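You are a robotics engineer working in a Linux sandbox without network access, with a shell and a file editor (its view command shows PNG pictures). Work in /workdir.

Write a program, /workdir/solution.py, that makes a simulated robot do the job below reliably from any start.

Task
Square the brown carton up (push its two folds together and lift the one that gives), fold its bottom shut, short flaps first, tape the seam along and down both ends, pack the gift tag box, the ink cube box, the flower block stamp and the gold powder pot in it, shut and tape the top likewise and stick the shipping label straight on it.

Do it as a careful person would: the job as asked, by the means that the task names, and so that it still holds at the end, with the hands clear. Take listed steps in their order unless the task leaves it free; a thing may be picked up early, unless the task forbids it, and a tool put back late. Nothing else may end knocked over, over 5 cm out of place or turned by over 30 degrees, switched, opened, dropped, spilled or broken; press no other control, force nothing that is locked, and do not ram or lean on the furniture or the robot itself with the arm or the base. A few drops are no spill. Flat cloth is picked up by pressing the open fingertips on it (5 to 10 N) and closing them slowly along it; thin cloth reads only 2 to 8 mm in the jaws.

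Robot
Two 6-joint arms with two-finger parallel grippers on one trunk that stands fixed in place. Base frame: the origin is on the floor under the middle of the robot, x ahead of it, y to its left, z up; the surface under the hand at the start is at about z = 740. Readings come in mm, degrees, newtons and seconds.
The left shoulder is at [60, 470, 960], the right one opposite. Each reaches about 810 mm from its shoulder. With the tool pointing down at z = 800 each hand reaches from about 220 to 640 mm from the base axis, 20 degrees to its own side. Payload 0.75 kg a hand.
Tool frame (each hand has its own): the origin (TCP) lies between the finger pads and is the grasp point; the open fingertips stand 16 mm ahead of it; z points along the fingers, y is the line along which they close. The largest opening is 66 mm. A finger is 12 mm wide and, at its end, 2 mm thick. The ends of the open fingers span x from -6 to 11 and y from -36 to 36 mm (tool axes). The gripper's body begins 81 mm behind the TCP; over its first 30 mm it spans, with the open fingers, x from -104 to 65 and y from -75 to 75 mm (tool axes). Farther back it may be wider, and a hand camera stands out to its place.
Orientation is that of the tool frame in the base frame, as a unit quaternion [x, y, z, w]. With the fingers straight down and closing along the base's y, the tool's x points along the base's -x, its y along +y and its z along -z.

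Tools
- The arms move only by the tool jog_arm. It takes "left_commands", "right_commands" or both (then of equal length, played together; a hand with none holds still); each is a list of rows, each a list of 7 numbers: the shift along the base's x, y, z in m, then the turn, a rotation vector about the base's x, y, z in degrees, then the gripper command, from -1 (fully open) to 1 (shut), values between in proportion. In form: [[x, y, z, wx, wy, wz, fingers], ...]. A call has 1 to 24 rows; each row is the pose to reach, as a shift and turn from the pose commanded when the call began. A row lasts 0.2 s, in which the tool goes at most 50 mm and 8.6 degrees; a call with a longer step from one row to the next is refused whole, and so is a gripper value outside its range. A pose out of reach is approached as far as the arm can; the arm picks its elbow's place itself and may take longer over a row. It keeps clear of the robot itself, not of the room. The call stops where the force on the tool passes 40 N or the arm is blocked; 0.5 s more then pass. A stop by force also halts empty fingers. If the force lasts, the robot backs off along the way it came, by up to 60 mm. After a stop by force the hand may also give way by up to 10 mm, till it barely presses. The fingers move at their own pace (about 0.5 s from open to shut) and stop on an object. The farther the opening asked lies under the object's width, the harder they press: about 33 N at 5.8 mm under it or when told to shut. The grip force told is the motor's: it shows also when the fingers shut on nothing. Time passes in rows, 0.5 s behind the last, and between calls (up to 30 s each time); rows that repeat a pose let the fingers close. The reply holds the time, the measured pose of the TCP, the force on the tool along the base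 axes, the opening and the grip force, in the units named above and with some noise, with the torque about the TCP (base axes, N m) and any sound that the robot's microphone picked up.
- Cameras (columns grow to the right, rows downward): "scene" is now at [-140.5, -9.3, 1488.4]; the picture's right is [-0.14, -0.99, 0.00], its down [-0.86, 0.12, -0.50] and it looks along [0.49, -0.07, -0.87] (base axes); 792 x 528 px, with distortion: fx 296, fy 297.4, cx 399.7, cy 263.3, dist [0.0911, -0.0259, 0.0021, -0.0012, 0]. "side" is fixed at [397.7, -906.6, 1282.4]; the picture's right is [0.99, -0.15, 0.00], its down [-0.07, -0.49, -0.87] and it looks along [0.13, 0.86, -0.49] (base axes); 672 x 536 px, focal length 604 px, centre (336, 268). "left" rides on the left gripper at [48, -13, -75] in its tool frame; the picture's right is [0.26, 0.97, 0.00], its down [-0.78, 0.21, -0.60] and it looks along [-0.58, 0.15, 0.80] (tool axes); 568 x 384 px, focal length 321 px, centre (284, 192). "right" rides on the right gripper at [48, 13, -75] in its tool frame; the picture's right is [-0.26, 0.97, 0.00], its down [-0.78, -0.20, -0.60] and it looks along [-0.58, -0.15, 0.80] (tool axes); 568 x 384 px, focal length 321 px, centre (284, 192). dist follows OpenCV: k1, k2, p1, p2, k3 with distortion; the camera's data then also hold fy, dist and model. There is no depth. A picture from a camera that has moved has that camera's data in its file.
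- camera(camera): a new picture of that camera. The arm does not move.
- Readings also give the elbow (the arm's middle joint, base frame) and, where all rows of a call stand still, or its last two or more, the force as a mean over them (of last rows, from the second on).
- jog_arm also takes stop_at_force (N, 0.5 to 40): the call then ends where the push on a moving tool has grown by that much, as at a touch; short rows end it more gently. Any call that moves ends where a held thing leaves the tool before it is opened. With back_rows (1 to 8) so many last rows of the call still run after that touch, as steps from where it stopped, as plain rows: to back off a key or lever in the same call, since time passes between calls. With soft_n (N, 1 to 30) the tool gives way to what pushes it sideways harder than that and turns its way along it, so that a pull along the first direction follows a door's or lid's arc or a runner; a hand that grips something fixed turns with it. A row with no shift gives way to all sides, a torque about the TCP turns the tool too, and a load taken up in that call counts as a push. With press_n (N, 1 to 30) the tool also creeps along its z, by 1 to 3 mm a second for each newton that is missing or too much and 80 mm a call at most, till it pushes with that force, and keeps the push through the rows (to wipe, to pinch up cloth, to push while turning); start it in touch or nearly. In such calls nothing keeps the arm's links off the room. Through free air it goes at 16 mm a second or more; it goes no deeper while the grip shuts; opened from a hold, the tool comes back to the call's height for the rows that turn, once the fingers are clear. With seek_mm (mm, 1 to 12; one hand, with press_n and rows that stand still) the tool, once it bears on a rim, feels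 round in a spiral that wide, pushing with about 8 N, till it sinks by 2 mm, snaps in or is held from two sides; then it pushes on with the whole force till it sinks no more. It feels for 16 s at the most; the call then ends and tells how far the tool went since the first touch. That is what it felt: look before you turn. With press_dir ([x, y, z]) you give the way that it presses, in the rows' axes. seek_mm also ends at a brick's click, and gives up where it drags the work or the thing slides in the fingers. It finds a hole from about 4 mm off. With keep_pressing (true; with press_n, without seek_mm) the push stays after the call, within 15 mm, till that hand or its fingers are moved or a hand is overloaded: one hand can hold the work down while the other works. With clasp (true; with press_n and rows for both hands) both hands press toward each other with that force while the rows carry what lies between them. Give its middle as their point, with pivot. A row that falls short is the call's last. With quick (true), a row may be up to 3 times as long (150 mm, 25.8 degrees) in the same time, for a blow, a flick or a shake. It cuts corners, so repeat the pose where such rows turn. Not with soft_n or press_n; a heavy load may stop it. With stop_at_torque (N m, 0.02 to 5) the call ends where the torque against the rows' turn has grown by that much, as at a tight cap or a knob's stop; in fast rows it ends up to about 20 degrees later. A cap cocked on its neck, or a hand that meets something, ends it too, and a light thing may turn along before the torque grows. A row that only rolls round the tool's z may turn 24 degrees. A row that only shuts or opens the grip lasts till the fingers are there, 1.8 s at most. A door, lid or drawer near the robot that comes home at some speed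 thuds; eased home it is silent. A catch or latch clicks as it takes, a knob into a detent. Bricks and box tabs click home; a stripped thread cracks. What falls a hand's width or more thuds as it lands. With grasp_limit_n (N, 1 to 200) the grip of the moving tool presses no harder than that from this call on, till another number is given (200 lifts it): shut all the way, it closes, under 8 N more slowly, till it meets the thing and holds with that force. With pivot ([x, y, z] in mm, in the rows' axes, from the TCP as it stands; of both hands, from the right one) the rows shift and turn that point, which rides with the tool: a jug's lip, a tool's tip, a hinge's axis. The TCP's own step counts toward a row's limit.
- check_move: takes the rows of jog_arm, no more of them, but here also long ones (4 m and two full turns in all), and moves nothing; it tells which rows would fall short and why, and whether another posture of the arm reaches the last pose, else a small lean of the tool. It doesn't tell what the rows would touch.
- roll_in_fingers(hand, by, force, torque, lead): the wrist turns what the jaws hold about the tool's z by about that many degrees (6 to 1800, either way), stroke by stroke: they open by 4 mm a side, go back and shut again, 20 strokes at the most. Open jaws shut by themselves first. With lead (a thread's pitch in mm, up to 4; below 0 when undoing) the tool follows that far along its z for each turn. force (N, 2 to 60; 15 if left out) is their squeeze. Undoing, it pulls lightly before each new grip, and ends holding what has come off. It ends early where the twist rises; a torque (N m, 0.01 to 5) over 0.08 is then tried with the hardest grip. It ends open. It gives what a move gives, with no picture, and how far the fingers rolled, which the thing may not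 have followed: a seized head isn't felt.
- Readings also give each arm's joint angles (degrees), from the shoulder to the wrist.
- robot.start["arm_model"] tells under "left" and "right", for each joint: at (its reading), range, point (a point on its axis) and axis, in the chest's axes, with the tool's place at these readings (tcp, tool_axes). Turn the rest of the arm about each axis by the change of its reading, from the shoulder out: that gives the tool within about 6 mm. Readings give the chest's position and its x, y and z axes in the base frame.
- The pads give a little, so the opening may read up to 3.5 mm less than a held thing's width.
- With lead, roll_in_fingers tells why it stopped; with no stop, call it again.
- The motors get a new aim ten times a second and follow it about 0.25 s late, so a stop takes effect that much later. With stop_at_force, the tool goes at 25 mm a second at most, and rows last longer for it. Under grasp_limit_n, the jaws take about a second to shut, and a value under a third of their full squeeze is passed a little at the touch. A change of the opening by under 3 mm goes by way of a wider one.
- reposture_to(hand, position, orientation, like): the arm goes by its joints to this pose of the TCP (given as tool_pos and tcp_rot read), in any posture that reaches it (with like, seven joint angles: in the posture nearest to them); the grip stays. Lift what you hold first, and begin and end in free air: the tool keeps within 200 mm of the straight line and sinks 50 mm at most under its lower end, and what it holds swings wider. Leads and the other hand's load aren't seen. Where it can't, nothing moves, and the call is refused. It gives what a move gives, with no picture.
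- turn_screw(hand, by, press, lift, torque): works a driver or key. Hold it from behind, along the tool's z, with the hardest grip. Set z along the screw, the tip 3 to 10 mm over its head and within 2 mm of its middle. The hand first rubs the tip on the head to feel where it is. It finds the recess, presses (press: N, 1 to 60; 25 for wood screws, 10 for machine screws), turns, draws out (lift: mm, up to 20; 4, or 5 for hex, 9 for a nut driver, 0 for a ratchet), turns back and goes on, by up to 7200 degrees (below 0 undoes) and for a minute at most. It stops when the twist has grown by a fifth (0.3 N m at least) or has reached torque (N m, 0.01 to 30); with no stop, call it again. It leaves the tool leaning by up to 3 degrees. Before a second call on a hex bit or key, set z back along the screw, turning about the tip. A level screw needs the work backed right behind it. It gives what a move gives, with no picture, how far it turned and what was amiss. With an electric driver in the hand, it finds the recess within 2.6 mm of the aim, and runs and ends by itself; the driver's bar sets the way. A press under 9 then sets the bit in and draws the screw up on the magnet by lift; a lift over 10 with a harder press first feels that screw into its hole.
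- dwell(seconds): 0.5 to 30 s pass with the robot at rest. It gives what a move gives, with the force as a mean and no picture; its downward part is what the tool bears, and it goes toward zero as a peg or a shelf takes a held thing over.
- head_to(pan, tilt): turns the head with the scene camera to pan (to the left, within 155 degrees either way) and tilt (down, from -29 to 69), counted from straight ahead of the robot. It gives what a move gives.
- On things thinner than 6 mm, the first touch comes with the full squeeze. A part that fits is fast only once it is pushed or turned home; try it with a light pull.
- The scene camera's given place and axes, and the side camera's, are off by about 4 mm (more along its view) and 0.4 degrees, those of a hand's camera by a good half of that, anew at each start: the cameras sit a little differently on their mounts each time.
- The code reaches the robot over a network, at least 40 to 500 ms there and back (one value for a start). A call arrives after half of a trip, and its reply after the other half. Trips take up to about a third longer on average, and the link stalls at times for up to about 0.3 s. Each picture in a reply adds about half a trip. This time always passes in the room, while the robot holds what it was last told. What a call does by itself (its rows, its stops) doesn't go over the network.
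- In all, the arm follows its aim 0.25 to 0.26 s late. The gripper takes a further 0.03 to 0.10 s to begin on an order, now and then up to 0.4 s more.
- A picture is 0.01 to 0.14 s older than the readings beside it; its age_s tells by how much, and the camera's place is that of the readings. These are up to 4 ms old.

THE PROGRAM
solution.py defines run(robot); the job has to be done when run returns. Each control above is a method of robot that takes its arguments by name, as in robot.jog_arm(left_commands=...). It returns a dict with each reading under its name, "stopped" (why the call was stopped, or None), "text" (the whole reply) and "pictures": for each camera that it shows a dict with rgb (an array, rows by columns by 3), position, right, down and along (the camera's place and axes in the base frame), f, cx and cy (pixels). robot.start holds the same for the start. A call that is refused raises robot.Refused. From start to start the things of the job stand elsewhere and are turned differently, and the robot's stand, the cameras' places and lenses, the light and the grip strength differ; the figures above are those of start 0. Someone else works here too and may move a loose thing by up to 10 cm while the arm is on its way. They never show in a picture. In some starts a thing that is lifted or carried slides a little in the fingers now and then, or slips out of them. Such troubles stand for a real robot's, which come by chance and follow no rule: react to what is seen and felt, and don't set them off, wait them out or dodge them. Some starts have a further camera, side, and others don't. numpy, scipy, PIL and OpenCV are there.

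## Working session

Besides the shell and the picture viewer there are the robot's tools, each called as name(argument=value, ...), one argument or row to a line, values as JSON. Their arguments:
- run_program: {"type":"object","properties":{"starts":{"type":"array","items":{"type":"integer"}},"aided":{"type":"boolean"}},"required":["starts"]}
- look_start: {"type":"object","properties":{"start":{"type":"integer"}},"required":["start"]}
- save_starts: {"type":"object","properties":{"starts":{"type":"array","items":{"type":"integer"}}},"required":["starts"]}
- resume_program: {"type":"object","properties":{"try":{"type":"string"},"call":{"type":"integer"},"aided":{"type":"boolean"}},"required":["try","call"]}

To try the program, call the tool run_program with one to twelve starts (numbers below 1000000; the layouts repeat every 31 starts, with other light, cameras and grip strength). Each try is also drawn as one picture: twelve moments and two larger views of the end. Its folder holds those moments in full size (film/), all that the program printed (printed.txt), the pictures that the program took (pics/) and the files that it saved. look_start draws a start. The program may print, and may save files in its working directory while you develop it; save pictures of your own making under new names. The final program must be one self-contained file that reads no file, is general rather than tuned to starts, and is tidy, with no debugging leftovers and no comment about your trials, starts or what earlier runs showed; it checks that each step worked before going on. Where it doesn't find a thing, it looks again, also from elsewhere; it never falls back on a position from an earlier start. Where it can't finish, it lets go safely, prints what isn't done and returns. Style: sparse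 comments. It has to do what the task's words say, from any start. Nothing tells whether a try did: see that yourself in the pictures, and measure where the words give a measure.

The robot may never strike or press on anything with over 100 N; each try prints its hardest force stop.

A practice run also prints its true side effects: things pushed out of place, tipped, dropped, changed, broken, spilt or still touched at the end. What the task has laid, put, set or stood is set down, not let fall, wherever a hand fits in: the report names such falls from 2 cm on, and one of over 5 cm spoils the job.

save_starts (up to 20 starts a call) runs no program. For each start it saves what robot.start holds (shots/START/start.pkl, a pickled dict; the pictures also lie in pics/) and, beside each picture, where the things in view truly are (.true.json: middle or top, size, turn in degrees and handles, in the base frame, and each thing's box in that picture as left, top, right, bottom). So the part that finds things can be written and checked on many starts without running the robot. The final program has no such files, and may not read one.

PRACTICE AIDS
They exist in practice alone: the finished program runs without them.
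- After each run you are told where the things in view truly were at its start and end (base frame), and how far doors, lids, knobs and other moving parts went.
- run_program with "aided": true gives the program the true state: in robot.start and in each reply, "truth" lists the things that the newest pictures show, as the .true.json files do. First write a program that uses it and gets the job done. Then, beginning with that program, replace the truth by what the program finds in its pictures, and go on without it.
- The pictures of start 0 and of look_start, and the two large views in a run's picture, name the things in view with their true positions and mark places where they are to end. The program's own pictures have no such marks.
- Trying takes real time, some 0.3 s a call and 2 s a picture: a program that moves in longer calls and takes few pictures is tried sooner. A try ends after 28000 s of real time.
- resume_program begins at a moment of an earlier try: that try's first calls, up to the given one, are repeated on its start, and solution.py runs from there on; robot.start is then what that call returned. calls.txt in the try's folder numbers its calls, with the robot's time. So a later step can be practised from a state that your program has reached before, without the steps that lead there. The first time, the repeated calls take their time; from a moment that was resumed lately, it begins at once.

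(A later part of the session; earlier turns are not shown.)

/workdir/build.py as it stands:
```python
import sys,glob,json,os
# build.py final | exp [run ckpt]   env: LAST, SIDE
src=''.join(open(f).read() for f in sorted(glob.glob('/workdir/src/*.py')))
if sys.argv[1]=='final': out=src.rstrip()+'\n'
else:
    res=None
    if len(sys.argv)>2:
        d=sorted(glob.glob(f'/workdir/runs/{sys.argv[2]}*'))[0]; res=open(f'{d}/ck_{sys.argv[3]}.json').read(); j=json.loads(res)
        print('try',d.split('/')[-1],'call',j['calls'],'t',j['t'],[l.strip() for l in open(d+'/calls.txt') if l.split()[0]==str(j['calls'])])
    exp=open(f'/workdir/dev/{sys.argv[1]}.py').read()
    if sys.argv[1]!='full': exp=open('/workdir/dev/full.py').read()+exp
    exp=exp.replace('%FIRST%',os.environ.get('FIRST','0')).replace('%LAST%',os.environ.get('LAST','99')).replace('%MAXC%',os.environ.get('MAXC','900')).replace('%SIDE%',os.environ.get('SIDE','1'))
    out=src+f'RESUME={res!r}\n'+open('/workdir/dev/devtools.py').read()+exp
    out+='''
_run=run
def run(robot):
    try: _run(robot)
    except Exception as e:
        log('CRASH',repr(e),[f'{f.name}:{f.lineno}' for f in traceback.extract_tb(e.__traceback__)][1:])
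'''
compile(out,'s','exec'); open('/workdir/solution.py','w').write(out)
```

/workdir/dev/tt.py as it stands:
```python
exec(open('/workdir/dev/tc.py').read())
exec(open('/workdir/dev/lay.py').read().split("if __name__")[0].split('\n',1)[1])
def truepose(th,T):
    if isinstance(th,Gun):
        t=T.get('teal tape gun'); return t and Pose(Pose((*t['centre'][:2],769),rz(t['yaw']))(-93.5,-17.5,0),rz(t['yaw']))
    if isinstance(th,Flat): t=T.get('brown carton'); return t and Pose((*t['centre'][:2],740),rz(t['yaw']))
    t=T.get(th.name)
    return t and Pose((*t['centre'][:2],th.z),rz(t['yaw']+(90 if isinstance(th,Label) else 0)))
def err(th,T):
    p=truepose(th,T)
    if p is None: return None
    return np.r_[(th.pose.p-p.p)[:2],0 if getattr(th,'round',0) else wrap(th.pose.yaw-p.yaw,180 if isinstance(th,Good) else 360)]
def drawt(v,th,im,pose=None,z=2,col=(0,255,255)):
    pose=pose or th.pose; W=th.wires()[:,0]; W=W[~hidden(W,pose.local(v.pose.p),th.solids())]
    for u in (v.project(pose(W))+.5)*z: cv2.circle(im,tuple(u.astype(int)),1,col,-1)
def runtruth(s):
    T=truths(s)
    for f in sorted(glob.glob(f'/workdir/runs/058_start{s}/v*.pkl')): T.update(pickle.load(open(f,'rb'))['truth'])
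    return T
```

resume_program(
  try="072_start48",
  call=178,
  aided=true,
)

```text
start 48: the program ran to its end; ended at 564 s after 27 calls; force stops 0; side effects: wc gun is still touched; wc gun does not stay where it was left; picture: runs/075_start48/film.png
truly, at the start (base frame, mm): gift tag box middle [563.0, 390.0, 763.0], turned 88.0 degrees; brown carton inside top [313.0, 153.0, 818.0], turned -79.0 degrees; ink cube box middle [633.0, 387.0, 761.0], turned 88.0 degrees; flower block stamp middle [489.0, 392.0, 761.0], turned 88.0 degrees; gold powder pot middle [417.0, 395.0, 768.0], turned 88.0 degrees; shipping label middle [395.0, -353.0, 815.0], turned -112.0 degrees; brown carton back bottom flap middle [298.0, -3.0, 751.0], turned to 0.0 degrees (shut 90.0, open 0.0); brown carton right bottom flap middle [307.0, -32.0, 744.0], turned to -0.0 degrees (shut 90.0, open 0.0); brown carton back wall middle [380.0, 13.0, 751.0], turned to 178.0 degrees (shut 90.0, open 0.0); brown carton right wall middle [386.0, -17.0, 744.0], turned to 2.0 degrees (shut 90.0, open 0.0); brown carton front bottom flap middle [269.0, 144.0, 742.0], turned to 0.0 degrees (shut 90.0, open 0.0); brown carton left bottom flap middle [267.0, 174.0, 748.0], turned to 0.0 degrees (shut 90.0, open 0.0); brown carton left wall middle [346.0, 190.0, 748.0], turned to 2.0 degrees (shut 90.0, open 0.0); brown carton back top flap middle [462.0, 29.0, 751.0], turned to 0.0 degrees (shut 90.0, open 0.0); brown carton front top flap middle [434.0, 176.0, 742.0], turned to 0.0 degrees (shut 90.0, open 0.0); brown carton left top flap middle [424.0, 205.0, 748.0], turned to 0.0 degrees (shut 90.0, open 0.0)
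truly, at the end (base frame, mm): brown carton middle [366.0, -176.0, 861.0], turned -34.0 degrees; gift tag box middle [563.0, 390.0, 763.0], turned 88.0 degrees; brown carton inside top [409.0, -112.0, 901.0], turned -34.0 degrees; ink cube box middle [633.0, 388.0, 761.0], turned 88.0 degrees; flower block stamp middle [489.0, 392.0, 761.0], turned 88.0 degrees; gold powder pot middle [417.0, 395.0, 768.0], turned 88.0 degrees; shipping label middle [395.0, -353.0, 815.0], turned -112.0 degrees; teal tape gun middle [461.0, -335.0, 1033.0], turned -25.0 degrees; brown carton back bottom flap middle [430.0, -80.0, 907.0], turned to 90.3 degrees (shut 90.0, open 0.0); brown carton back wall middle [452.0, -48.0, 861.0], turned to 90.2 degrees (shut 90.0, open 0.0); brown carton left bottom flap middle [352.0, -74.0, 903.0], turned to 90.0 degrees (shut 90.0, open 0.0); brown carton right bottom flap middle [466.0, -150.0, 903.0], turned to 90.0 degrees (shut 90.0, open 0.0); brown carton front bottom flap middle [387.0, -144.0, 907.0], turned to 90.3 degrees (shut 90.0, open 0.0); brown carton left wall middle [320.0, -52.0, 861.0], turned to 89.8 degrees (shut 90.0, open 0.0); brown carton right wall middle [497.0, -171.0, 861.0], turned to 89.8 degrees (shut 90.0, open 0.0); brown carton back top flap middle [452.0, -48.0, 778.0], turned to -0.0 degrees (shut 90.0, open 0.0)
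truly, parts that move: brown carton back bottom flap turns from 90 (shut) to 0 (open) degrees: 0 at the start, 0 to 90.3 on the way, 90.3 at the end; brown carton right bottom flap turns from 90 (shut) to 0 (open) degrees: -0 at the start, -0 to 90 on the way, 90 at the end; brown carton back wall turns from 90 (shut) to 0 (open) degrees: 178 at the start, 90.2 to 178 on the way, 90.2 at the end; brown carton right wall turns from 90 (shut) to 0 (open) degrees: 2 at the start, 2 to 89.9 on the way, 89.8 at the end; brown carton front bottom flap turns from 90 (shut) to 0 (open) degrees: 0 at the start, 0 to 90.3 on the way, 90.3 at the end; brown carton left bottom flap turns from 90 (shut) to 0 (open) degrees: 0 at the start, 0 to 90 on the way, 90 at the end; brown carton left wall turns from 90 (shut) to 0 (open) degrees: 2 at the start, 2 to 89.9 on the way, 89.8 at the end; brown carton back top flap turns from 90 (shut) to 0 (open) degrees: 0 at the start, -1.5 to 0.1 on the way, -0 at the end
```

```bash
cd /workdir; cat runs/075_start48/log.txt | cut -c1-220
```

```text
[179 493s] hold [ 0.2 -0.   0.5] [-0.   2.1  0. ] tilt 91.8 92
[183 501s]    roller [125. -52.] [126.  -49.6]
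[184 503s]   text: heard: rip
[184 503s]    roller [122. -36.] [102.7 -39. ]
[185 508s]   text: heard: rip, rip, rip
[185 508s]    roller [95. 13.] [94.  11.9]
[186 513s]   text: heard: rip, rip, rip
[193 533s]   text: heard: rip, rip, rip
[194 537s]   text: heard: rip
[194 537s]    roller [-114.   13.] [-129.6    0.5]
[195 542s]   text: heard: rip, rip
[196 544s]    roller [-122.  -44.] [-119.1  -50.6]
[197 548s]   text: heard: snap
[197 548s]    roller [-122.  -44.] [-116.5  -42.1]
[198 550s]    roller [-150.  -44.] [-149.   -46.4]
[204 562s] tape_seam:2123 q0.60 n223 d2 box [ 407. -113.] y-34 s0 [90, 90, 90, 90] err [-2.4 -1.8 -0.1] [-0.  0. -0.] true [90, 90, 90, 90] th90
[204 562s] cover 38 [57 58 58 58 60]
[204 562s] wall 5 [50 52 53 53 55]
```

```bash
cd /workdir; cp -r src dev/src_076; python3 dev/dry.py 14 20 2>&1 | tail -5; MAXC=900 SIDE=0 python3 build.py full
```

```text
    try: step(rig)
         ~~~~^^^^^
  File "lib", line 2124, in tape_seam
  File "lib", line 2101, in tape_tint
AttributeError: 'NoneType' object has no attribute 'smooth'
```

run_program(
  starts=[200,201,202,203,204,205,206,207,208,209,210,211],
)

```text
start 200: the program ran to its end; ended at 1431 s after 577 calls; force stops 0; side effects: none; picture: runs/076_start200/film.png
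truly, at the start (base frame, mm): brown carton middle [461.0, 254.0, 742.0], turned -74.0 degrees; gift tag box middle [546.0, 481.0, 763.0], turned 90.0 degrees; brown carton inside top [423.0, 243.0, 818.0], turned -74.0 degrees; ink cube box middle [616.0, 481.0, 761.0], turned 90.0 degrees; flower block stamp middle [472.0, 482.0, 761.0], turned 90.0 degrees; gold powder pot middle [400.0, 482.0, 768.0], turned 90.0 degrees; shipping label middle [463.0, -317.0, 815.0], turned -73.0 degrees; brown carton back bottom flap middle [423.0, 87.0, 751.0], turned to 0.0 degrees (shut 90.0, open 0.0); brown carton right bottom flap middle [435.0, 59.0, 744.0], turned to -0.0 degrees (shut 90.0, open 0.0); brown carton front bottom flap middle [381.0, 230.0, 742.0], turned to 0.0 degrees (shut 90.0, open 0.0); brown carton back wall middle [503.0, 110.0, 751.0], turned to 178.0 degrees (shut 90.0, open 0.0); brown carton right wall middle [512.0, 81.0, 744.0], turned to 2.0 degrees (shut 90.0, open 0.0); brown carton left bottom flap middle [376.0, 260.0, 748.0], turned to 0.0 degrees (shut 90.0, open 0.0); order board middle [508.0, 481.0, 744.0], turned 90.0 degrees; brown carton left wall middle [453.0, 283.0, 748.0], turned to 2.0 degrees (shut 90.0, open 0.0); teal tape gun middle [537.0, -126.0, 769.0], turned 9.0 degrees
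truly, at the end (base frame, mm): brown carton middle [487.0, 40.0, 787.0], turned -80.0 degrees; shipping label middle [383.0, 23.0, 835.0], turned 10.0 degrees; order board middle [508.0, 481.0, 744.0], turned 90.0 degrees; label feeder middle [487.0, -309.0, 777.0], turned -73.0 degrees
truly, parts that move: brown carton back bottom flap turns from 90 (shut) to 0 (open) degrees: 0 at the start, -1.8 to 90.3 on the way, 90 at the end; brown carton right bottom flap turns from 90 (shut) to 0 (open) degrees: -0 at the start, -1 to 118.6 on the way, 89.7 at the end; brown carton front bottom flap turns from 90 (shut) to 0 (open) degrees: 0 at the start, -0.1 to 90.3 on the way, 90 at the end; brown carton back wall turns from 90 (shut) to 0 (open) degrees: 178 at the start, 45 to 178 on the way, 90.4 at the end; brown carton right wall turns from 90 (shut) to 0 (open) degrees: 2 at the start, 2 to 135 on the way, 89.6 at the end; brown carton left bottom flap turns from 90 (shut) to 0 (open) degrees: 0 at the start, -0.3 to 119.3 on the way, 89.7 at the end; brown carton left wall turns from 90 (shut) to 0 (open) degrees: 2 at the start, 2 to 135 on the way, 89.6 at the end; brown carton left top flap turns from 90 (shut) to 0 (open) degrees: 0 at the start, -104.7 to 114 on the way, 89.9 at the end

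start 201: the program ran to its end; ended at 1165 s after 526 calls; force stops 0; side effects: none; picture: runs/076_start201/film.png
truly, at the start (base frame, mm): brown carton middle [468.0, 118.0, 742.0], turned -86.0 degrees; gift tag box middle [446.0, 394.0, 763.0], turned -89.0 degrees; brown carton inside top [429.0, 116.0, 818.0], turned -86.0 degrees; ink cube box middle [376.0, 392.0, 761.0], turned -89.0 degrees; flower block stamp middle [520.0, 396.0, 761.0], turned -89.0 degrees; gold powder pot middle [592.0, 397.0, 768.0], turned -89.0 degrees; shipping label middle [495.0, -401.0, 815.0], turned -108.0 degrees; brown carton back bottom flap middle [396.0, -37.0, 751.0], turned to 0.0 degrees (shut 90.0, open 0.0); brown carton right bottom flap middle [402.0, -67.0, 744.0], turned to -0.0 degrees (shut 90.0, open 0.0); brown carton back wall middle [479.0, -31.0, 751.0], turned to 178.0 degrees (shut 90.0, open 0.0); brown carton right wall middle [481.0, -61.0, 744.0], turned to 2.0 degrees (shut 90.0, open 0.0); order board middle [484.0, 395.0, 744.0], turned -89.0 degrees; brown carton front bottom flap middle [385.0, 112.0, 742.0], turned to 0.0 degrees (shut 90.0, open 0.0); brown carton left bottom flap middle [387.0, 143.0, 748.0], turned to 0.0 degrees (shut 90.0, open 0.0); brown carton back top flap middle [563.0, -25.0, 751.0], turned to 0.0 degrees (shut 90.0, open 0.0); brown carton left wall middle [466.0, 148.0, 748.0], turned to 2.0 degrees (shut 90.0, open 0.0)
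truly, at the end (base frame, mm): brown carton middle [500.0, 38.0, 787.0], turned -69.0 degrees; flower block stamp middle [482.0, -12.0, 761.0], turned 22.0 degrees; shipping label middle [400.0, 3.0, 835.0], turned 21.0 degrees; label feeder middle [520.0, -409.0, 777.0], turned -108.0 degrees; order board middle [485.0, 395.0, 744.0], turned -89.0 degrees
truly, parts that move: brown carton back bottom flap turns from 90 (shut) to 0 (open) degrees: 0 at the start, -2 to 90.3 on the way, 90 at the end; brown carton right bottom flap turns from 90 (shut) to 0 (open) degrees: -0 at the start, -0.4 to 119.4 on the way, 89.7 at the end; brown carton back wall turns from 90 (shut) to 0 (open) degrees: 178 at the start, 45 to 178 on the way, 90.5 at the end; brown carton right wall turns from 90 (shut) to 0 (open) degrees: 2 at the start, 2 to 135 on the way, 89.5 at the end; brown carton front bottom flap turns from 90 (shut) to 0 (open) degrees: 0 at the start, -0.9 to 90.3 on the way, 90 at the end; brown carton left bottom flap turns from 90 (shut) to 0 (open) degrees: 0 at the start, -0.3 to 121.8 on the way, 89.7 at the end; brown carton back top flap turns from 90 (shut) to 0 (open) degrees: 0 at the start, -100.6 to 90.3 on the way, 90.2 at the end; brown carton left wall turns from 90 (shut) to 0 (open) degrees: 2 at the start, 2 to 135 on the way, 89.5 at the end

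start 202: the program ran to its end; ended at 1307 s after 518 calls; force stops 0; side effects: none; picture: runs/076_start202/film.png
truly, at the start (base frame, mm): brown carton middle [503.0, 143.0, 742.0], turned -108.0 degrees; gift tag box middle [520.0, 401.0, 763.0], turned 14.0 degrees; brown carton inside top [465.0, 155.0, 818.0], turned -108.0 degrees; ink cube box middle [537.0, 333.0, 761.0], turned 14.0 degrees; flower block stamp middle [501.0, 473.0, 761.0], turned 14.0 degrees; gold powder pot middle [484.0, 543.0, 768.0], turned 14.0 degrees; shipping label middle [499.0, -412.0, 815.0], turned -83.0 degrees; brown carton back bottom flap middle [377.0, 27.0, 751.0], turned to 0.0 degrees (shut 90.0, open 0.0); brown carton right bottom flap middle [371.0, -3.0, 744.0], turned to -0.0 degrees (shut 90.0, open 0.0); brown carton back wall middle [456.0, 1.0, 751.0], turned to 178.0 degrees (shut 90.0, open 0.0); brown carton right wall middle [447.0, -28.0, 744.0], turned to 2.0 degrees (shut 90.0, open 0.0); brown carton back top flap middle [536.0, -26.0, 751.0], turned to 0.0 degrees (shut 90.0, open 0.0); brown carton front bottom flap middle [423.0, 169.0, 742.0], turned to 0.0 degrees (shut 90.0, open 0.0); brown carton left bottom flap middle [437.0, 197.0, 748.0], turned to 0.0 degrees (shut 90.0, open 0.0); brown carton left wall middle [512.0, 172.0, 748.0], turned to 2.0 degrees (shut 90.0, open 0.0); order board middle [510.0, 438.0, 744.0], turned 14.0 degrees
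truly, at the end (base frame, mm): gold powder pot middle [371.0, 32.0, 768.0], turned -151.0 degrees; shipping label middle [399.0, -4.0, 835.0], turned 18.0 degrees; label feeder middle [525.0, -408.0, 777.0], turned -83.0 degrees; order board middle [510.0, 438.0, 744.0], turned 14.0 degrees
truly, parts that move: brown carton back bottom flap turns from 90 (shut) to 0 (open) degrees: 0 at the start, -1.8 to 90.3 on the way, 90 at the end; brown carton right bottom flap turns from 90 (shut) to 0 (open) degrees: -0 at the start, -0.2 to 122.2 on the way, 89.7 at the end; brown carton back wall turns from 90 (shut) to 0 (open) degrees: 178 at the start, 45 to 178 on the way, 90.4 at the end; brown carton right wall turns from 90 (shut) to 0 (open) degrees: 2 at the start, 2 to 135 on the way, 89.6 at the end; brown carton back top flap turns from 90 (shut) to 0 (open) degrees: 0 at the start, -101.4 to 90.3 on the way, 90.2 at the end; brown carton front bottom flap turns from 90 (shut) to 0 (open) degrees: 0 at the start, -0.9 to 90.3 on the way, 90 at the end; brown carton left bottom flap turns from 90 (shut) to 0 (open) degrees: 0 at the start, -0.3 to 119.6 on the way, 89.7 at the end; brown carton left wall turns from 90 (shut) to 0 (open) degrees: 2 at the start, 2 to 135 on the way, 89.6 at the end

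start 203: the program ran to its end; ended at 1326 s after 557 calls; force stops 0; side effects: none; picture: runs/076_start203/film.png
truly, at the start (base frame, mm): brown carton middle [351.0, 160.0, 742.0], turned -79.0 degrees; gift tag box middle [563.0, 390.0, 763.0], turned 88.0 degrees; brown carton inside top [313.0, 153.0, 818.0], turned -79.0 degrees; ink cube box middle [633.0, 387.0, 761.0], turned 88.0 degrees; flower block stamp middle [489.0, 392.0, 761.0], turned 88.0 degrees; gold powder pot middle [417.0, 395.0, 768.0], turned 88.0 degrees; shipping label middle [395.0, -353.0, 815.0], turned -112.0 degrees; brown carton back bottom flap middle [298.0, -3.0, 751.0], turned to 0.0 degrees (shut 90.0, open 0.0); brown carton right bottom flap middle [307.0, -32.0, 744.0], turned to -0.0 degrees (shut 90.0, open 0.0); brown carton back wall middle [380.0, 13.0, 751.0], turned to 178.0 degrees (shut 90.0, open 0.0); brown carton right wall middle [386.0, -17.0, 744.0], turned to 2.0 degrees (shut 90.0, open 0.0); brown carton front bottom flap middle [269.0, 144.0, 742.0], turned to 0.0 degrees (shut 90.0, open 0.0); brown carton left bottom flap middle [267.0, 174.0, 748.0], turned to 0.0 degrees (shut 90.0, open 0.0); brown carton left wall middle [346.0, 190.0, 748.0], turned to 2.0 degrees (shut 90.0, open 0.0); brown carton back top flap middle [462.0, 29.0, 751.0], turned to 0.0 degrees (shut 90.0, open 0.0); brown carton right top flap middle [464.0, -1.0, 744.0], turned to -0.0 degrees (shut 90.0, open 0.0)
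truly, at the end (base frame, mm): brown carton middle [525.0, 74.0, 787.0], turned -70.0 degrees; gold powder pot middle [394.0, 76.0, 768.0], turned -52.0 degrees; shipping label middle [429.0, 39.0, 835.0], turned 20.0 degrees; label feeder middle [419.0, -363.0, 777.0], turned -112.0 degrees; order board middle [525.0, 391.0, 744.0], turned 88.0 degrees; purple napkin middle [620.0, -485.0, 766.0], its own corners [[522.0, -417.0, 747.0], [578.0, -504.0, 793.0], [692.0, -542.0, 769.0], [675.0, -417.0, 754.0]], 29% lying open; teal napkin middle [622.0, 604.0, 764.0], its own corners [[545.0, 673.0, 744.0], [537.0, 550.0, 769.0], [699.0, 547.0, 753.0], [710.0, 673.0, 773.0]], 31% lying open
truly, parts that move: brown carton back bottom flap turns from 90 (shut) to 0 (open) degrees: 0 at the start, -4.5 to 90.3 on the way, 90 at the end; brown carton right bottom flap turns from 90 (shut) to 0 (open) degrees: -0 at the start, -0.6 to 119.6 on the way, 89.7 at the end; brown carton back wall turns from 90 (shut) to 0 (open) degrees: 178 at the start, 45 to 178 on the way, 90.5 at the end; brown carton right wall turns from 90 (shut) to 0 (open) degrees: 2 at the start, 2 to 135 on the way, 89.5 at the end; brown carton front bottom flap turns from 90 (shut) to 0 (open) degrees: 0 at the start, -2 to 90.3 on the way, 90 at the end; brown carton left bottom flap turns from 90 (shut) to 0 (open) degrees: 0 at the start, -0.3 to 121.1 on the way, 89.7 at the end; brown carton left wall turns from 90 (shut) to 0 (open) degrees: 2 at the start, 2 to 92 on the way, 89.5 at the end; brown carton back top flap turns from 90 (shut) to 0 (open) degrees: 0 at the start, -99.4 to 90.3 on the way, 90.2 at the end

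start 204: the program ran to its end; ended at 1239 s after 519 calls; force stops 0; side effects: none; picture: runs/076_start204/film.png
truly, at the start (base frame, mm): brown carton middle [476.0, 60.0, 742.0], turned -84.0 degrees; gift tag box middle [508.0, 312.0, 763.0], turned 17.0 degrees; brown carton inside top [436.0, 56.0, 818.0], turned -84.0 degrees; ink cube box middle [529.0, 245.0, 761.0], turned 17.0 degrees; flower block stamp middle [486.0, 382.0, 761.0], turned 17.0 degrees; gold powder pot middle [465.0, 451.0, 768.0], turned 17.0 degrees; shipping label middle [455.0, -444.0, 815.0], turned -80.0 degrees; brown carton back bottom flap middle [408.0, -97.0, 751.0], turned to 0.0 degrees (shut 90.0, open 0.0); brown carton right bottom flap middle [415.0, -127.0, 744.0], turned to -0.0 degrees (shut 90.0, open 0.0); brown carton back wall middle [491.0, -89.0, 751.0], turned to 178.0 degrees (shut 90.0, open 0.0); brown carton front bottom flap middle [392.0, 52.0, 742.0], turned to 0.0 degrees (shut 90.0, open 0.0); brown carton left bottom flap middle [393.0, 82.0, 748.0], turned to 0.0 degrees (shut 90.0, open 0.0); brown carton left wall middle [473.0, 90.0, 748.0], turned to 2.0 degrees (shut 90.0, open 0.0); teal tape gun middle [470.0, -274.0, 769.0], turned 7.0 degrees; brown carton back top flap middle [575.0, -80.0, 751.0], turned to 0.0 degrees (shut 90.0, open 0.0); brown carton right top flap middle [574.0, -110.0, 744.0], turned to -0.0 degrees (shut 90.0, open 0.0)
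truly, at the end (base frame, mm): brown carton middle [500.0, 35.0, 787.0], turned -70.0 degrees; flower block stamp middle [483.0, -14.0, 761.0], turned 20.0 degrees; shipping label middle [398.0, -1.0, 835.0], turned 23.0 degrees; label feeder middle [481.0, -439.0, 777.0], turned -80.0 degrees; order board middle [496.0, 354.0, 744.0], turned 17.0 degrees; teal tape gun middle [480.0, -279.0, 769.0], turned 5.0 degrees
truly, parts that move: brown carton back bottom flap turns from 90 (shut) to 0 (open) degrees: 0 at the start, -2.2 to 90.3 on the way, 90 at the end; brown carton right bottom flap turns from 90 (shut) to 0 (open) degrees: -0 at the start, -0.5 to 120.5 on the way, 89.7 at the end; brown carton back wall turns from 90 (shut) to 0 (open) degrees: 178 at the start, 45 to 178 on the way, 90.3 at the end; brown carton front bottom flap turns from 90 (shut) to 0 (open) degrees: 0 at the start, -1.7 to 90.3 on the way, 90 at the end; brown carton left bottom flap turns from 90 (shut) to 0 (open) degrees: 0 at the start, 0 to 122.1 on the way, 89.7 at the end; brown carton left wall turns from 90 (shut) to 0 (open) degrees: 2 at the start, 2 to 92 on the way, 89.7 at the end; brown carton back top flap turns from 90 (shut) to 0 (open) degrees: 0 at the start, -100.7 to 90.3 on the way, 90.2 at the end; brown carton right top flap turns from 90 (shut) to 0 (open) degrees: -0 at the start, -104.1 to 117 on the way, 89.9 at the end

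start 205: the program ran to its end; ended at 1132 s after 510 calls; force stops 0; side effects: none; picture: runs/076_start205/film.png
truly, at the start (base frame, mm): gift tag box middle [390.0, 509.0, 763.0], turned -105.0 degrees; brown carton inside top [459.0, 229.0, 818.0], turned -100.0 degrees; ink cube box middle [322.0, 527.0, 761.0], turned -105.0 degrees; flower block stamp middle [462.0, 490.0, 761.0], turned -105.0 degrees; gold powder pot middle [531.0, 472.0, 768.0], turned -105.0 degrees; shipping label middle [459.0, -313.0, 815.0], turned -62.0 degrees; brown carton back bottom flap middle [388.0, 89.0, 751.0], turned to 0.0 degrees (shut 90.0, open 0.0); brown carton right bottom flap middle [387.0, 59.0, 744.0], turned to -0.0 degrees (shut 90.0, open 0.0); brown carton back wall middle [471.0, 74.0, 751.0], turned to 178.0 degrees (shut 90.0, open 0.0); brown carton front bottom flap middle [415.0, 237.0, 742.0], turned to 0.0 degrees (shut 90.0, open 0.0); teal tape gun middle [440.0, -131.0, 769.0], turned -2.0 degrees; brown carton left bottom flap middle [424.0, 266.0, 748.0], turned to 0.0 degrees (shut 90.0, open 0.0); brown carton right top flap middle [544.0, 30.0, 744.0], turned to -0.0 degrees (shut 90.0, open 0.0); brown carton back top flap middle [553.0, 59.0, 751.0], turned to 0.0 degrees (shut 90.0, open 0.0); brown carton left wall middle [503.0, 251.0, 748.0], turned to 2.0 degrees (shut 90.0, open 0.0); order board middle [427.0, 499.0, 744.0], turned -105.0 degrees
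truly, at the end (base frame, mm): brown carton middle [483.0, 81.0, 787.0], turned -80.0 degrees; gold powder pot middle [358.0, 105.0, 768.0], turned 79.0 degrees; shipping label middle [379.0, 64.0, 835.0], turned 11.0 degrees; order board middle [427.0, 499.0, 744.0], turned -105.0 degrees; label feeder middle [482.0, -301.0, 777.0], turned -62.0 degrees; brown carton left wall middle [388.0, 172.0, 787.0], turned to 89.3 degrees (shut 90.0, open 0.0)
truly, parts that move: brown carton back bottom flap turns from 90 (shut) to 0 (open) degrees: 0 at the start, -1.9 to 90.3 on the way, 90 at the end; brown carton right bottom flap turns from 90 (shut) to 0 (open) degrees: -0 at the start, -0.9 to 117.4 on the way, 89.7 at the end; brown carton back wall turns from 90 (shut) to 0 (open) degrees: 178 at the start, 45 to 178 on the way, 90.7 at the end; brown carton front bottom flap turns from 90 (shut) to 0 (open) degrees: 0 at the start, -0.1 to 90.3 on the way, 90 at the end; brown carton left bottom flap turns from 90 (shut) to 0 (open) degrees: 0 at the start, 0 to 123.8 on the way, 89.7 at the end; brown carton right top flap turns from 90 (shut) to 0 (open) degrees: -0 at the start, -103.4 to 119.4 on the way, 89.9 at the end; brown carton back top flap turns from 90 (shut) to 0 (open) degrees: 0 at the start, -98.8 to 90.3 on the way, 90.2 at the end; brown carton left wall turns from 90 (shut) to 0 (open) degrees: 2 at the start, 2 to 92 on the way, 89.3 at the end

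start 206: the program ran to its end; ended at 901 s after 389 calls; force stops 0; side effects: none; picture: runs/076_start206/film.png
truly, at the start (base frame, mm): brown carton middle [496.0, 186.0, 742.0], turned -115.0 degrees; gift tag box middle [422.0, 415.0, 763.0], turned -87.0 degrees; brown carton inside top [460.0, 203.0, 818.0], turned -115.0 degrees; ink cube box middle [352.0, 412.0, 761.0], turned -87.0 degrees; flower block stamp middle [496.0, 419.0, 761.0], turned -87.0 degrees; gold powder pot middle [568.0, 423.0, 768.0], turned -87.0 degrees; shipping label middle [460.0, -382.0, 815.0], turned -66.0 degrees; brown carton right bottom flap middle [348.0, 56.0, 744.0], turned to -0.0 degrees (shut 90.0, open 0.0); brown carton back bottom flap middle [357.0, 85.0, 751.0], turned to 0.0 degrees (shut 90.0, open 0.0); brown carton right wall middle [421.0, 22.0, 744.0], turned to 2.0 degrees (shut 90.0, open 0.0); brown carton back wall middle [433.0, 50.0, 751.0], turned to 178.0 degrees (shut 90.0, open 0.0); order board middle [460.0, 418.0, 744.0], turned -87.0 degrees; brown carton left bottom flap middle [435.0, 247.0, 748.0], turned to 0.0 degrees (shut 90.0, open 0.0); brown carton front bottom flap middle [419.0, 221.0, 742.0], turned to 0.0 degrees (shut 90.0, open 0.0); brown carton right top flap middle [494.0, -11.0, 744.0], turned to -0.0 degrees (shut 90.0, open 0.0); brown carton back top flap middle [510.0, 15.0, 751.0], turned to 0.0 degrees (shut 90.0, open 0.0)
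truly, at the end (base frame, mm): brown carton middle [524.0, 6.0, 861.0], turned -51.0 degrees; gift tag box middle [422.0, 415.0, 763.0], turned -87.0 degrees; brown carton inside top [584.0, 55.0, 901.0], turned -51.0 degrees; ink cube box middle [352.0, 412.0, 761.0], turned -87.0 degrees; flower block stamp middle [496.0, 419.0, 761.0], turned -87.0 degrees; gold powder pot middle [568.0, 423.0, 768.0], turned -87.0 degrees; shipping label middle [460.0, -382.0, 815.0], turned -66.0 degrees; order board middle [460.0, 418.0, 744.0], turned -87.0 degrees; label feeder middle [484.0, -372.0, 777.0], turned -66.0 degrees
truly, parts that move: brown carton right bottom flap turns from 90 (shut) to 0 (open) degrees: -0 at the start, -0.7 to 119 on the way, 89.9 at the end; brown carton back bottom flap turns from 90 (shut) to 0 (open) degrees: 0 at the start, -2.1 to 90.3 on the way, 90.2 at the end; brown carton right wall turns from 90 (shut) to 0 (open) degrees: 2 at the start, 2 to 135 on the way, 89.3 at the end; brown carton back wall turns from 90 (shut) to 0 (open) degrees: 178 at the start, 45 to 178 on the way, 90.7 at the end; brown carton left bottom flap turns from 90 (shut) to 0 (open) degrees: 0 at the start, -0.3 to 122.7 on the way, 89.9 at the end; brown carton front bottom flap turns from 90 (shut) to 0 (open) degrees: 0 at the start, -1.6 to 90.3 on the way, 90.2 at the end; brown carton right top flap turns from 90 (shut) to 0 (open) degrees: -0 at the start, -0 to -0 on the way, 0 at the end; brown carton back top flap turns from 90 (shut) to 0 (open) degrees: 0 at the start, -0.6 to 1.5 on the way, -0.2 at the end

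start 207: the program ran to its end; ended at 1413 s after 577 calls; force stops 0; side effects: none; picture: runs/076_start207/film.png
truly, at the start (base frame, mm): brown carton middle [400.0, 215.0, 742.0], turned -108.0 degrees; gift tag box middle [506.0, 442.0, 763.0], turned 98.0 degrees; brown carton inside top [362.0, 228.0, 818.0], turned -108.0 degrees; ink cube box middle [575.0, 451.0, 761.0], turned 98.0 degrees; flower block stamp middle [433.0, 431.0, 761.0], turned 98.0 degrees; gold powder pot middle [361.0, 422.0, 768.0], turned 98.0 degrees; shipping label middle [462.0, -297.0, 815.0], turned -75.0 degrees; brown carton right bottom flap middle [267.0, 70.0, 744.0], turned to -0.0 degrees (shut 90.0, open 0.0); brown carton back bottom flap middle [273.0, 100.0, 751.0], turned to 0.0 degrees (shut 90.0, open 0.0); brown carton right wall middle [343.0, 44.0, 744.0], turned to 2.0 degrees (shut 90.0, open 0.0); brown carton back wall middle [352.0, 73.0, 751.0], turned to 178.0 degrees (shut 90.0, open 0.0); brown carton right top flap middle [418.0, 19.0, 744.0], turned to -0.0 degrees (shut 90.0, open 0.0); brown carton back top flap middle [432.0, 47.0, 751.0], turned to 0.0 degrees (shut 90.0, open 0.0); brown carton front bottom flap middle [320.0, 242.0, 742.0], turned to 0.0 degrees (shut 90.0, open 0.0); brown carton left bottom flap middle [333.0, 269.0, 748.0], turned to 0.0 degrees (shut 90.0, open 0.0); brown carton left wall middle [409.0, 244.0, 748.0], turned to 2.0 degrees (shut 90.0, open 0.0)
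truly, at the end (base frame, mm): brown carton middle [502.0, 65.0, 787.0], turned -79.0 degrees; gold powder pot middle [373.0, 85.0, 768.0], turned -62.0 degrees; shipping label middle [399.0, 43.0, 835.0], turned 9.0 degrees; order board middle [468.0, 436.0, 744.0], turned 98.0 degrees; label feeder middle [488.0, -291.0, 777.0], turned -75.0 degrees
truly, parts that move: brown carton right bottom flap turns from 90 (shut) to 0 (open) degrees: -0 at the start, -0.3 to 122 on the way, 89.7 at the end; brown carton back bottom flap turns from 90 (shut) to 0 (open) degrees: 0 at the start, -4.3 to 90.3 on the way, 90 at the end; brown carton right wall turns from 90 (shut) to 0 (open) degrees: 2 at the start, 2 to 135 on the way, 89.5 at the end; brown carton back wall turns from 90 (shut) to 0 (open) degrees: 178 at the start, 45 to 178 on the way, 90.5 at the end; brown carton right top flap turns from 90 (shut) to 0 (open) degrees: -0 at the start, -105.3 to 123.3 on the way, 90 at the end; brown carton back top flap turns from 90 (shut) to 0 (open) degrees: 0 at the start, -101.2 to 90.3 on the way, 90.3 at the end; brown carton front bottom flap turns from 90 (shut) to 0 (open) degrees: 0 at the start, -1.8 to 90.3 on the way, 90 at the end; brown carton left bottom flap turns from 90 (shut) to 0 (open) degrees: 0 at the start, 0 to 119.5 on the way, 89.7 at the end

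start 208: the program ran to its end; ended at 617 s after 268 calls; force stops 0; side effects: none; picture: runs/076_start208/film.png
truly, at the start (base frame, mm): brown carton middle [440.0, 125.0, 742.0], turned -90.0 degrees; gift tag box middle [387.0, 454.0, 763.0], turned 160.0 degrees; brown carton inside top [400.0, 125.0, 818.0], turned -90.0 degrees; ink cube box middle [411.0, 519.0, 761.0], turned 160.0 degrees; flower block stamp middle [362.0, 384.0, 761.0], turned 160.0 degrees; gold powder pot middle [337.0, 317.0, 768.0], turned 160.0 degrees; shipping label middle [464.0, -395.0, 815.0], turned -90.0 degrees; order board middle [374.0, 418.0, 744.0], turned 160.0 degrees; brown carton back bottom flap middle [356.0, -25.0, 751.0], turned to 0.0 degrees (shut 90.0, open 0.0); brown carton right bottom flap middle [360.0, -55.0, 744.0], turned to -0.0 degrees (shut 90.0, open 0.0); brown carton back wall middle [440.0, -25.0, 751.0], turned to 178.0 degrees (shut 90.0, open 0.0); brown carton right wall middle [440.0, -55.0, 744.0], turned to 2.0 degrees (shut 90.0, open 0.0); brown carton front bottom flap middle [356.0, 125.0, 742.0], turned to 0.0 degrees (shut 90.0, open 0.0); brown carton left bottom flap middle [360.0, 155.0, 748.0], turned to 0.0 degrees (shut 90.0, open 0.0); brown carton left wall middle [440.0, 155.0, 748.0], turned to 2.0 degrees (shut 90.0, open 0.0); brown carton back top flap middle [524.0, -25.0, 751.0], turned to 0.0 degrees (shut 90.0, open 0.0)
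truly, at the end (base frame, mm): brown carton middle [395.0, 53.0, 861.0], turned -86.0 degrees; gift tag box middle [387.0, 454.0, 763.0], turned 160.0 degrees; brown carton inside top [471.0, 59.0, 901.0], turned -86.0 degrees; ink cube box middle [411.0, 519.0, 761.0], turned 160.0 degrees; flower block stamp middle [362.0, 384.0, 761.0], turned 160.0 degrees; gold powder pot middle [337.0, 317.0, 768.0], turned 160.0 degrees; shipping label middle [464.0, -395.0, 815.0], turned -90.0 degrees; order board middle [374.0, 418.0, 744.0], turned 160.0 degrees; label feeder middle [490.0, -395.0, 777.0], turned -90.0 degrees; brown carton left wall middle [463.0, 166.0, 861.0], turned to 89.9 degrees (shut 90.0, open 0.0); teal tape gun middle [464.0, -238.0, 769.0], turned 1.0 degrees; brown carton left bottom flap middle [466.0, 128.0, 905.0], turned to 87.2 degrees (shut 90.0, open 0.0); purple napkin middle [670.0, -535.0, 766.0], its own corners [[572.0, -467.0, 747.0], [628.0, -554.0, 793.0], [742.0, -592.0, 769.0], [725.0, -467.0, 754.0]], 29% lying open
truly, parts that move: brown carton back bottom flap turns from 90 (shut) to 0 (open) degrees: 0 at the start, -4.8 to 90.3 on the way, 52.7 at the end; brown carton right bottom flap turns from 90 (shut) to 0 (open) degrees: -0 at the start, -0.1 to 119.9 on the way, 87.2 at the end; brown carton back wall turns from 90 (shut) to 0 (open) degrees: 178 at the start, 45 to 178 on the way, 90.1 at the end; brown carton right wall turns from 90 (shut) to 0 (open) degrees: 2 at the start, 2 to 135 on the way, 89.9 at the end; brown carton front bottom flap turns from 90 (shut) to 0 (open) degrees: 0 at the start, -1.7 to 90.3 on the way, 52.7 at the end; brown carton left bottom flap turns from 90 (shut) to 0 (open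) degrees: 0 at the start, -0.3 to 120.4 on the way, 87.2 at the end; brown carton left wall turns from 90 (shut) to 0 (open) degrees: 2 at the start, 2 to 135 on the way, 89.9 at the end; brown carton back top flap turns from 90 (shut) to 0 (open) degrees: 0 at the start, -2.1 to 1.8 on the way, -2.1 at the end

start 209: the program ran to its end; ended at 1372 s after 507 calls; force stops 0; side effects: none; picture: runs/076_start209/film.png
truly, at the start (base frame, mm): brown carton middle [427.0, 197.0, 742.0], turned -90.0 degrees; gift tag box middle [411.0, 442.0, 763.0], turned -101.0 degrees; brown carton inside top [388.0, 197.0, 818.0], turned -90.0 degrees; ink cube box middle [342.0, 454.0, 761.0], turned -101.0 degrees; flower block stamp middle [484.0, 428.0, 761.0], turned -101.0 degrees; gold powder pot middle [555.0, 415.0, 768.0], turned -101.0 degrees; shipping label middle [363.0, -341.0, 815.0], turned -83.0 degrees; brown carton back bottom flap middle [343.0, 47.0, 751.0], turned to 0.0 degrees (shut 90.0, open 0.0); brown carton right bottom flap middle [347.0, 17.0, 744.0], turned to -0.0 degrees (shut 90.0, open 0.0); brown carton back wall middle [427.0, 47.0, 751.0], turned to 178.0 degrees (shut 90.0, open 0.0); brown carton right wall middle [427.0, 17.0, 744.0], turned to 2.0 degrees (shut 90.0, open 0.0); brown carton back top flap middle [511.0, 47.0, 751.0], turned to 0.0 degrees (shut 90.0, open 0.0); teal tape gun middle [416.0, -173.0, 769.0], turned 4.0 degrees; brown carton front bottom flap middle [344.0, 197.0, 742.0], turned to 0.1 degrees (shut 90.0, open 0.0); brown carton left bottom flap middle [348.0, 227.0, 748.0], turned to 0.0 degrees (shut 90.0, open 0.0); brown carton left wall middle [427.0, 227.0, 748.0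], turned to 2.0 degrees (shut 90.0, open 0.0)
truly, at the end (base frame, mm): brown carton middle [484.0, 44.0, 787.0], turned -80.0 degrees; gold powder pot middle [360.0, 67.0, 768.0], turned 107.0 degrees; shipping label middle [380.0, 28.0, 835.0], turned 10.0 degrees; label feeder middle [389.0, -338.0, 777.0], turned -83.0 degrees; order board middle [448.0, 435.0, 744.0], turned -101.0 degrees; purple napkin middle [620.0, -485.0, 766.0], its own corners [[522.0, -417.0, 747.0], [578.0, -504.0, 793.0], [692.0, -542.0, 769.0], [675.0, -417.0, 754.0]], 29% lying open; teal napkin middle [622.0, 604.0, 764.0], its own corners [[545.0, 673.0, 744.0], [537.0, 550.0, 769.0], [699.0, 547.0, 753.0], [710.0, 673.0, 773.0]], 31% lying open
truly, parts that move: brown carton back bottom flap turns from 90 (shut) to 0 (open) degrees: 0 at the start, -1.9 to 90.3 on the way, 90 at the end; brown carton right bottom flap turns from 90 (shut) to 0 (open) degrees: -0 at the start, -0.4 to 120.3 on the way, 89.7 at the end; brown carton back wall turns from 90 (shut) to 0 (open) degrees: 178 at the start, 45 to 178 on the way, 90.4 at the end; brown carton right wall turns from 90 (shut) to 0 (open) degrees: 2 at the start, 2 to 135 on the way, 89.6 at the end; brown carton back top flap turns from 90 (shut) to 0 (open) degrees: 0 at the start, -101.6 to 90.3 on the way, 90.1 at the end; brown carton front bottom flap turns from 90 (shut) to 0 (open) degrees: 0.1 at the start, -1.5 to 90.3 on the way, 90 at the end; brown carton left bottom flap turns from 90 (shut) to 0 (open) degrees: 0 at the start, -0.3 to 123.3 on the way, 89.7 at the end; brown carton left wall turns from 90 (shut) to 0 (open) degrees: 2 at the start, 2 to 135 on the way, 89.6 at the end

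start 210: the program ran to its end; ended at 1111 s after 507 calls; force stops 0; side effects: none; picture: runs/076_start210/film.png
truly, at the start (base frame, mm): brown carton middle [476.0, 99.0, 742.0], turned -102.0 degrees; gift tag box middle [454.0, 339.0, 763.0], turned -85.0 degrees; brown carton inside top [437.0, 107.0, 818.0], turned -102.0 degrees; ink cube box middle [385.0, 332.0, 761.0], turned -85.0 degrees; flower block stamp middle [528.0, 345.0, 761.0], turned -85.0 degrees; gold powder pot middle [600.0, 352.0, 768.0], turned -85.0 degrees; shipping label middle [458.0, -474.0, 815.0], turned -89.0 degrees; brown carton back bottom flap middle [363.0, -31.0, 751.0], turned to 0.0 degrees (shut 90.0, open 0.0); brown carton right bottom flap middle [361.0, -61.0, 744.0], turned to -0.0 degrees (shut 90.0, open 0.0); order board middle [492.0, 342.0, 744.0], turned -85.0 degrees; brown carton back wall middle [446.0, -48.0, 751.0], turned to 178.0 degrees (shut 90.0, open 0.0); brown carton front bottom flap middle [394.0, 116.0, 742.0], turned to 0.0 degrees (shut 90.0, open 0.0); brown carton left bottom flap middle [403.0, 145.0, 748.0], turned to 0.0 degrees (shut 90.0, open 0.0); brown carton left wall middle [482.0, 129.0, 748.0], turned to 2.0 degrees (shut 90.0, open 0.0); brown carton back top flap middle [528.0, -65.0, 751.0], turned to 0.0 degrees (shut 90.0, open 0.0); brown carton right top flap middle [518.0, -93.0, 744.0], turned to -0.0 degrees (shut 90.0, open 0.0)
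truly, at the end (base frame, mm): brown carton middle [501.0, 32.0, 787.0], turned -70.0 degrees; gold powder pot middle [372.0, 31.0, 768.0], turned 128.0 degrees; shipping label middle [400.0, 1.0, 835.0], turned 20.0 degrees; label feeder middle [484.0, -474.0, 777.0], turned -89.0 degrees; order board middle [492.0, 342.0, 744.0], turned -85.0 degrees; teal tape gun middle [481.0, -278.0, 769.0], turned 9.0 degrees
truly, parts that move: brown carton back bottom flap turns from 90 (shut) to 0 (open) degrees: 0 at the start, -4.3 to 90.3 on the way, 90 at the end; brown carton right bottom flap turns from 90 (shut) to 0 (open) degrees: -0 at the start, -0.1 to 119.6 on the way, 89.7 at the end; brown carton back wall turns from 90 (shut) to 0 (open) degrees: 178 at the start, 45 to 178 on the way, 90.4 at the end; brown carton front bottom flap turns from 90 (shut) to 0 (open) degrees: 0 at the start, -2 to 90.3 on the way, 90 at the end; brown carton left bottom flap turns from 90 (shut) to 0 (open) degrees: 0 at the start, -0.5 to 120.6 on the way, 89.7 at the end; brown carton left wall turns from 90 (shut) to 0 (open) degrees: 2 at the start, 2 to 92 on the way, 89.6 at the end; brown carton back top flap turns from 90 (shut) to 0 (open) degrees: 0 at the start, -99.8 to 90.3 on the way, 90.2 at the end; brown carton right top flap turns from 90 (shut) to 0 (open) degrees: -0 at the start, -105.2 to 121.9 on the way, 89.9 at the end

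start 211: the program ran to its end; ended at 1247 s after 528 calls; force stops 0; side effects: none; picture: runs/076_start211/film.png
truly, at the start (base frame, mm): brown carton middle [386.0, 119.0, 742.0], turned -25.0 degrees; gift tag box middle [545.0, 420.0, 763.0], turned -82.0 degrees; brown carton inside top [369.0, 83.0, 818.0], turned -25.0 degrees; ink cube box middle [475.0, 410.0, 761.0], turned -82.0 degrees; flower block stamp middle [618.0, 431.0, 761.0], turned -82.0 degrees; gold powder pot middle [689.0, 441.0, 768.0], turned -82.0 degrees; shipping label middle [421.0, -349.0, 815.0], turned -80.0 degrees; brown carton left bottom flap middle [324.0, 60.0, 748.0], turned to 0.0 degrees (shut 90.0, open 0.0); brown carton front bottom flap middle [350.0, 43.0, 742.0], turned to 0.0 degrees (shut 90.0, open 0.0); brown carton left top flap middle [393.0, 204.0, 748.0], turned to 0.0 degrees (shut 90.0, open 0.0); brown carton front top flap middle [422.0, 195.0, 742.0], turned to 0.0 degrees (shut 90.0, open 0.0); order board middle [582.0, 426.0, 744.0], turned -82.0 degrees; brown carton left wall middle [359.0, 132.0, 748.0], turned to 2.0 degrees (shut 90.0, open 0.0); brown carton back bottom flap middle [485.0, -21.0, 751.0], turned to 0.0 degrees (shut 90.0, open 0.0); teal tape gun middle [432.0, -177.0, 769.0], turned -7.0 degrees; brown carton right bottom flap middle [514.0, -30.0, 744.0], turned to -0.0 degrees (shut 90.0, open 0.0)
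truly, at the end (base frame, mm): brown carton middle [500.0, 35.0, 787.0], turned -70.0 degrees; gold powder pot middle [372.0, 32.0, 768.0], turned 122.0 degrees; shipping label middle [397.0, -2.0, 835.0], turned 21.0 degrees; label feeder middle [447.0, -345.0, 777.0], turned -80.0 degrees; order board middle [582.0, 426.0, 744.0], turned -82.0 degrees
truly, parts that move: brown carton left bottom flap turns from 90 (shut) to 0 (open) degrees: 0 at the start, -0.4 to 122.7 on the way, 89.7 at the end; brown carton front bottom flap turns from 90 (shut) to 0 (open) degrees: 0 at the start, -0.3 to 90.3 on the way, 90 at the end; brown carton left top flap turns from 90 (shut) to 0 (open) degrees: 0 at the start, -103.6 to 114 on the way, 89.9 at the end; brown carton front top flap turns from 90 (shut) to 0 (open) degrees: 0 at the start, -95.7 to 90.3 on the way, 90.2 at the end; brown carton left wall turns from 90 (shut) to 0 (open) degrees: 2 at the start, 2 to 135 on the way, 89.5 at the end; brown carton back bottom flap turns from 90 (shut) to 0 (open) degrees: 0 at the start, -6.8 to 90.3 on the way, 90 at the end; brown carton right bottom flap turns from 90 (shut) to 0 (open) degrees: -0 at the start, -0.1 to 121.8 on the way, 89.7 at the end; brown carton back top flap turns from 90 (shut) to 0 (open) degrees: 0 at the start, -101.5 to 90.3 on the way, 90.2 at the end
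```

```bash
cd /workdir; for d in runs/076*; do echo "== $d" $(grep -E "heard|cover|wall " $d/log.txt | grep -v FAILED | sed -E 's/.*heard: //; s/.*cover [0-9]+ \[ *(-?[0-9]+).*/|c\1/; s/.*wall [0-9]+ \[ *(-?[0-9]+).*/w\1|/; s/.*recover.*//; s/rip/r/g; s/snap/S/g; s/, //g' | tr '\n' ' '); grep -E "FAILED|GAVE|CRASH|REFUSED|DONE 14" $d/log.txt | cut -c1-250; done
```

```text
== runs/076_start200 r rrr rr r r rr r r S |c51 w62| rSr rr rrr rrr S |c44 w1| rSr rrr rrr r rrr rSr r S |c45 w39|
[454 1153s] FAILED tape the top the tape does not go down the carton's end ['tape_seam:2128', 'require:27'] le[ 0.4 -1.2  8.2] F[ 4 -3 -3] re[-3.  -0.6 -3.6] F[ 9  1 -2]
[577 1430s] DONE 14 stick it on real 2436
== runs/076_start201 rS r rrr rrr rrr rr S |c48 w50| rSr rr rrr r rrr rr Sr S |c37 w39|
[252 606s] FAILED pack the goods the gift tag box was not gripped ['pack_goods:2408', 'take_good:2347', 'require:27'] le[ 5.4 -2.9 14.9] F[-10   1  31] re[-3.1  1.5 -0.4] F[4 0 0]
[526 1164s] DONE 14 stick it on real 2022
== runs/076_start202 r rr rrr rrr r r S |c50 w52| rSr rrr rr r rr r rSr r S |c39 w40|
[518 1305s] DONE 14 stick it on real 2246
== runs/076_start203 rS r rrr rrr rrr r rr S |c56 w40| rSr rr rrr rrr rr Sr S |c53 w31|
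[307 772s] FAILED pack the goods the flower block stamp was not gripped ['pack_goods:2408', 'take_good:2347', 'require:27'] le[-0.8 -0.7 -0. ] F[2 0 3] re[-2.2  0.3  3.2] F[1 0 0]
[476 1157s] FAILED put the gun back a move was stopped: stopped in row 4 (right hand): the held thing left the tool; the commanded pose is now the measured one ['return_gun:2162', 'put_down:1515', 'go:399', '_dmove:2779', 'move:361', 'play:392'] le[ 
[557 1325s] DONE 14 stick it on real 2255
== runs/076_start204 r rrr rrr r rrr rr S |c56 w60| rSr rr rrr r rrr rr Sr S |c47 w54|
[519 1238s] DONE 14 stick it on real 2161
== runs/076_start205 r rrr rrr r rr rr S |c53 w53| rSr rr rrr rrr rr Sr S |c46 w28|
[510 1131s] DONE 14 stick it on real 2018
== runs/076_start206 r rrr rr rrr S |c52 w0| rS r rr rrr rrr r S |c51 w0| r rrr rr rrr r S |c53 w-4| r rr rr rrr r S |c52 w0|
[201 494s] FAILED tape the bottom the tape does not go down the carton's end ['tape_seam:2128', 'require:27'] le[-1.3 -0.4  7.7] F[ 3 -3 -4] re[ 0.1 -0.5 -2.2] F[0 0 1]
[255 611s] FAILED tape the bottom the tape does not go down the carton's end ['tape_seam:2128', 'require:27'] le[-0.1 -1.2  7. ] F[ 12 -10  -1] re[ 0.8  0.1 -2.4] F[ 0 -1  1]
[301 710s] FAILED tape the bottom the tape does not go down the carton's end ['tape_seam:2128', 'require:27'] le[-0.1 -1.1  7.4] F[ 2 -2 -4] re[ 0.3  0.2 -2.9] F[1 0 1]
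[346 810s] FAILED tape the bottom the tape does not go down the carton's end ['tape_seam:2128', 'require:27'] le[-0.5 -0.4 -6.7] F[ 2 -1  1] re[ 1.3  0.8 -2.4] F[0 0 2]
[348 810s] GAVE UP tape the bottom
== runs/076_start207 r rr rrr r rr r S |c49 w46| rSr rrr rrr S rSr rrr rrr S rSr rrr rrr rr r rrSr r S |c43 w24|
[423 1056s] REFUSED reposture_to it found no way there; nothing moved
[423 1056s] FAILED tape the top it found no way there; nothing moved ['tape_seam:2122', 'lay_tape:2081', 'travel:932', 'swing:426', '_gcall:2759', '_dcall:2610', 'call:322', 'call:67', '_answer:53'] le[-0.9 -0.8  0.5] F[-4  7  2] re[-6.2  0.   3.3] F
[453 1130s] REFUSED reposture_to it found no way there; nothing moved
[453 1130s] FAILED tape the top it found no way there; nothing moved ['tape_seam:2122', 'lay_tape:2081', 'travel:932', 'swing:426', '_gcall:2759', '_dcall:2610', 'call:322', 'call:67', '_answer:53'] le[-0.7 -1.3  1.1] F[-5  6  0] re[-6.1  2.   4.1] F
[575 1412s] DONE 14 stick it on real 2429
== runs/076_start208
[201 468s] FAILED tape the bottom the tape did not take ['tape_seam:2122', 'lay_tape:2077'] le[-4.2  0.7 -1.1] F[-3  3 20] re[0.3 0.9 0. ] F[-12  -5 -12]
[211 481s] FAILED recover the carton is not as it should be ['recover:2550', 'track:2720', 'track:1537', 'require:27'] le[ 1.   0.1 -0.3] F[ 2  0 -5] re[  6.9   1.3 -10.2] F[ -8  -4 -11]
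[220 502s] FAILED recover the carton is not as it should be ['recover:2550', 'track:2720', 'track:1537', 'require:27'] le[0.5 0.6 1.1] F[0 1 1] re[ 0.   0.2 -0.3] F[-3 -1 -5]
[229 524s] FAILED recover the carton is not as it should be ['recover:2550', 'track:2720', 'track:1537', 'require:27'] le[-0.2 -0.6 -2.1] F[ 2  0 -3] re[ 0.   0.2 -0.1] F[ 0 -1 -5]
[231 524s] GAVE UP tape the bottom
== runs/076_start209 r rr rrr rrr r S |c54 w40| rSr rrr rrr rrr rr Srr S |c53 w30|
[507 1370s] DONE 14 stick it on real 2326
== runs/076_start210 r rr rrr rrr rr S |c57 w62| rSr rrr rrr rrr r rrSr S |c48 w52|
[507 1111s] DONE 14 stick it on real 1945
== runs/076_start211 r rrr rrr rr r rr S |c53 w54| rSr r rrr rrr rr Sr S |c52 w36|
[528 1246s] DONE 14 stick it on real 2129
```

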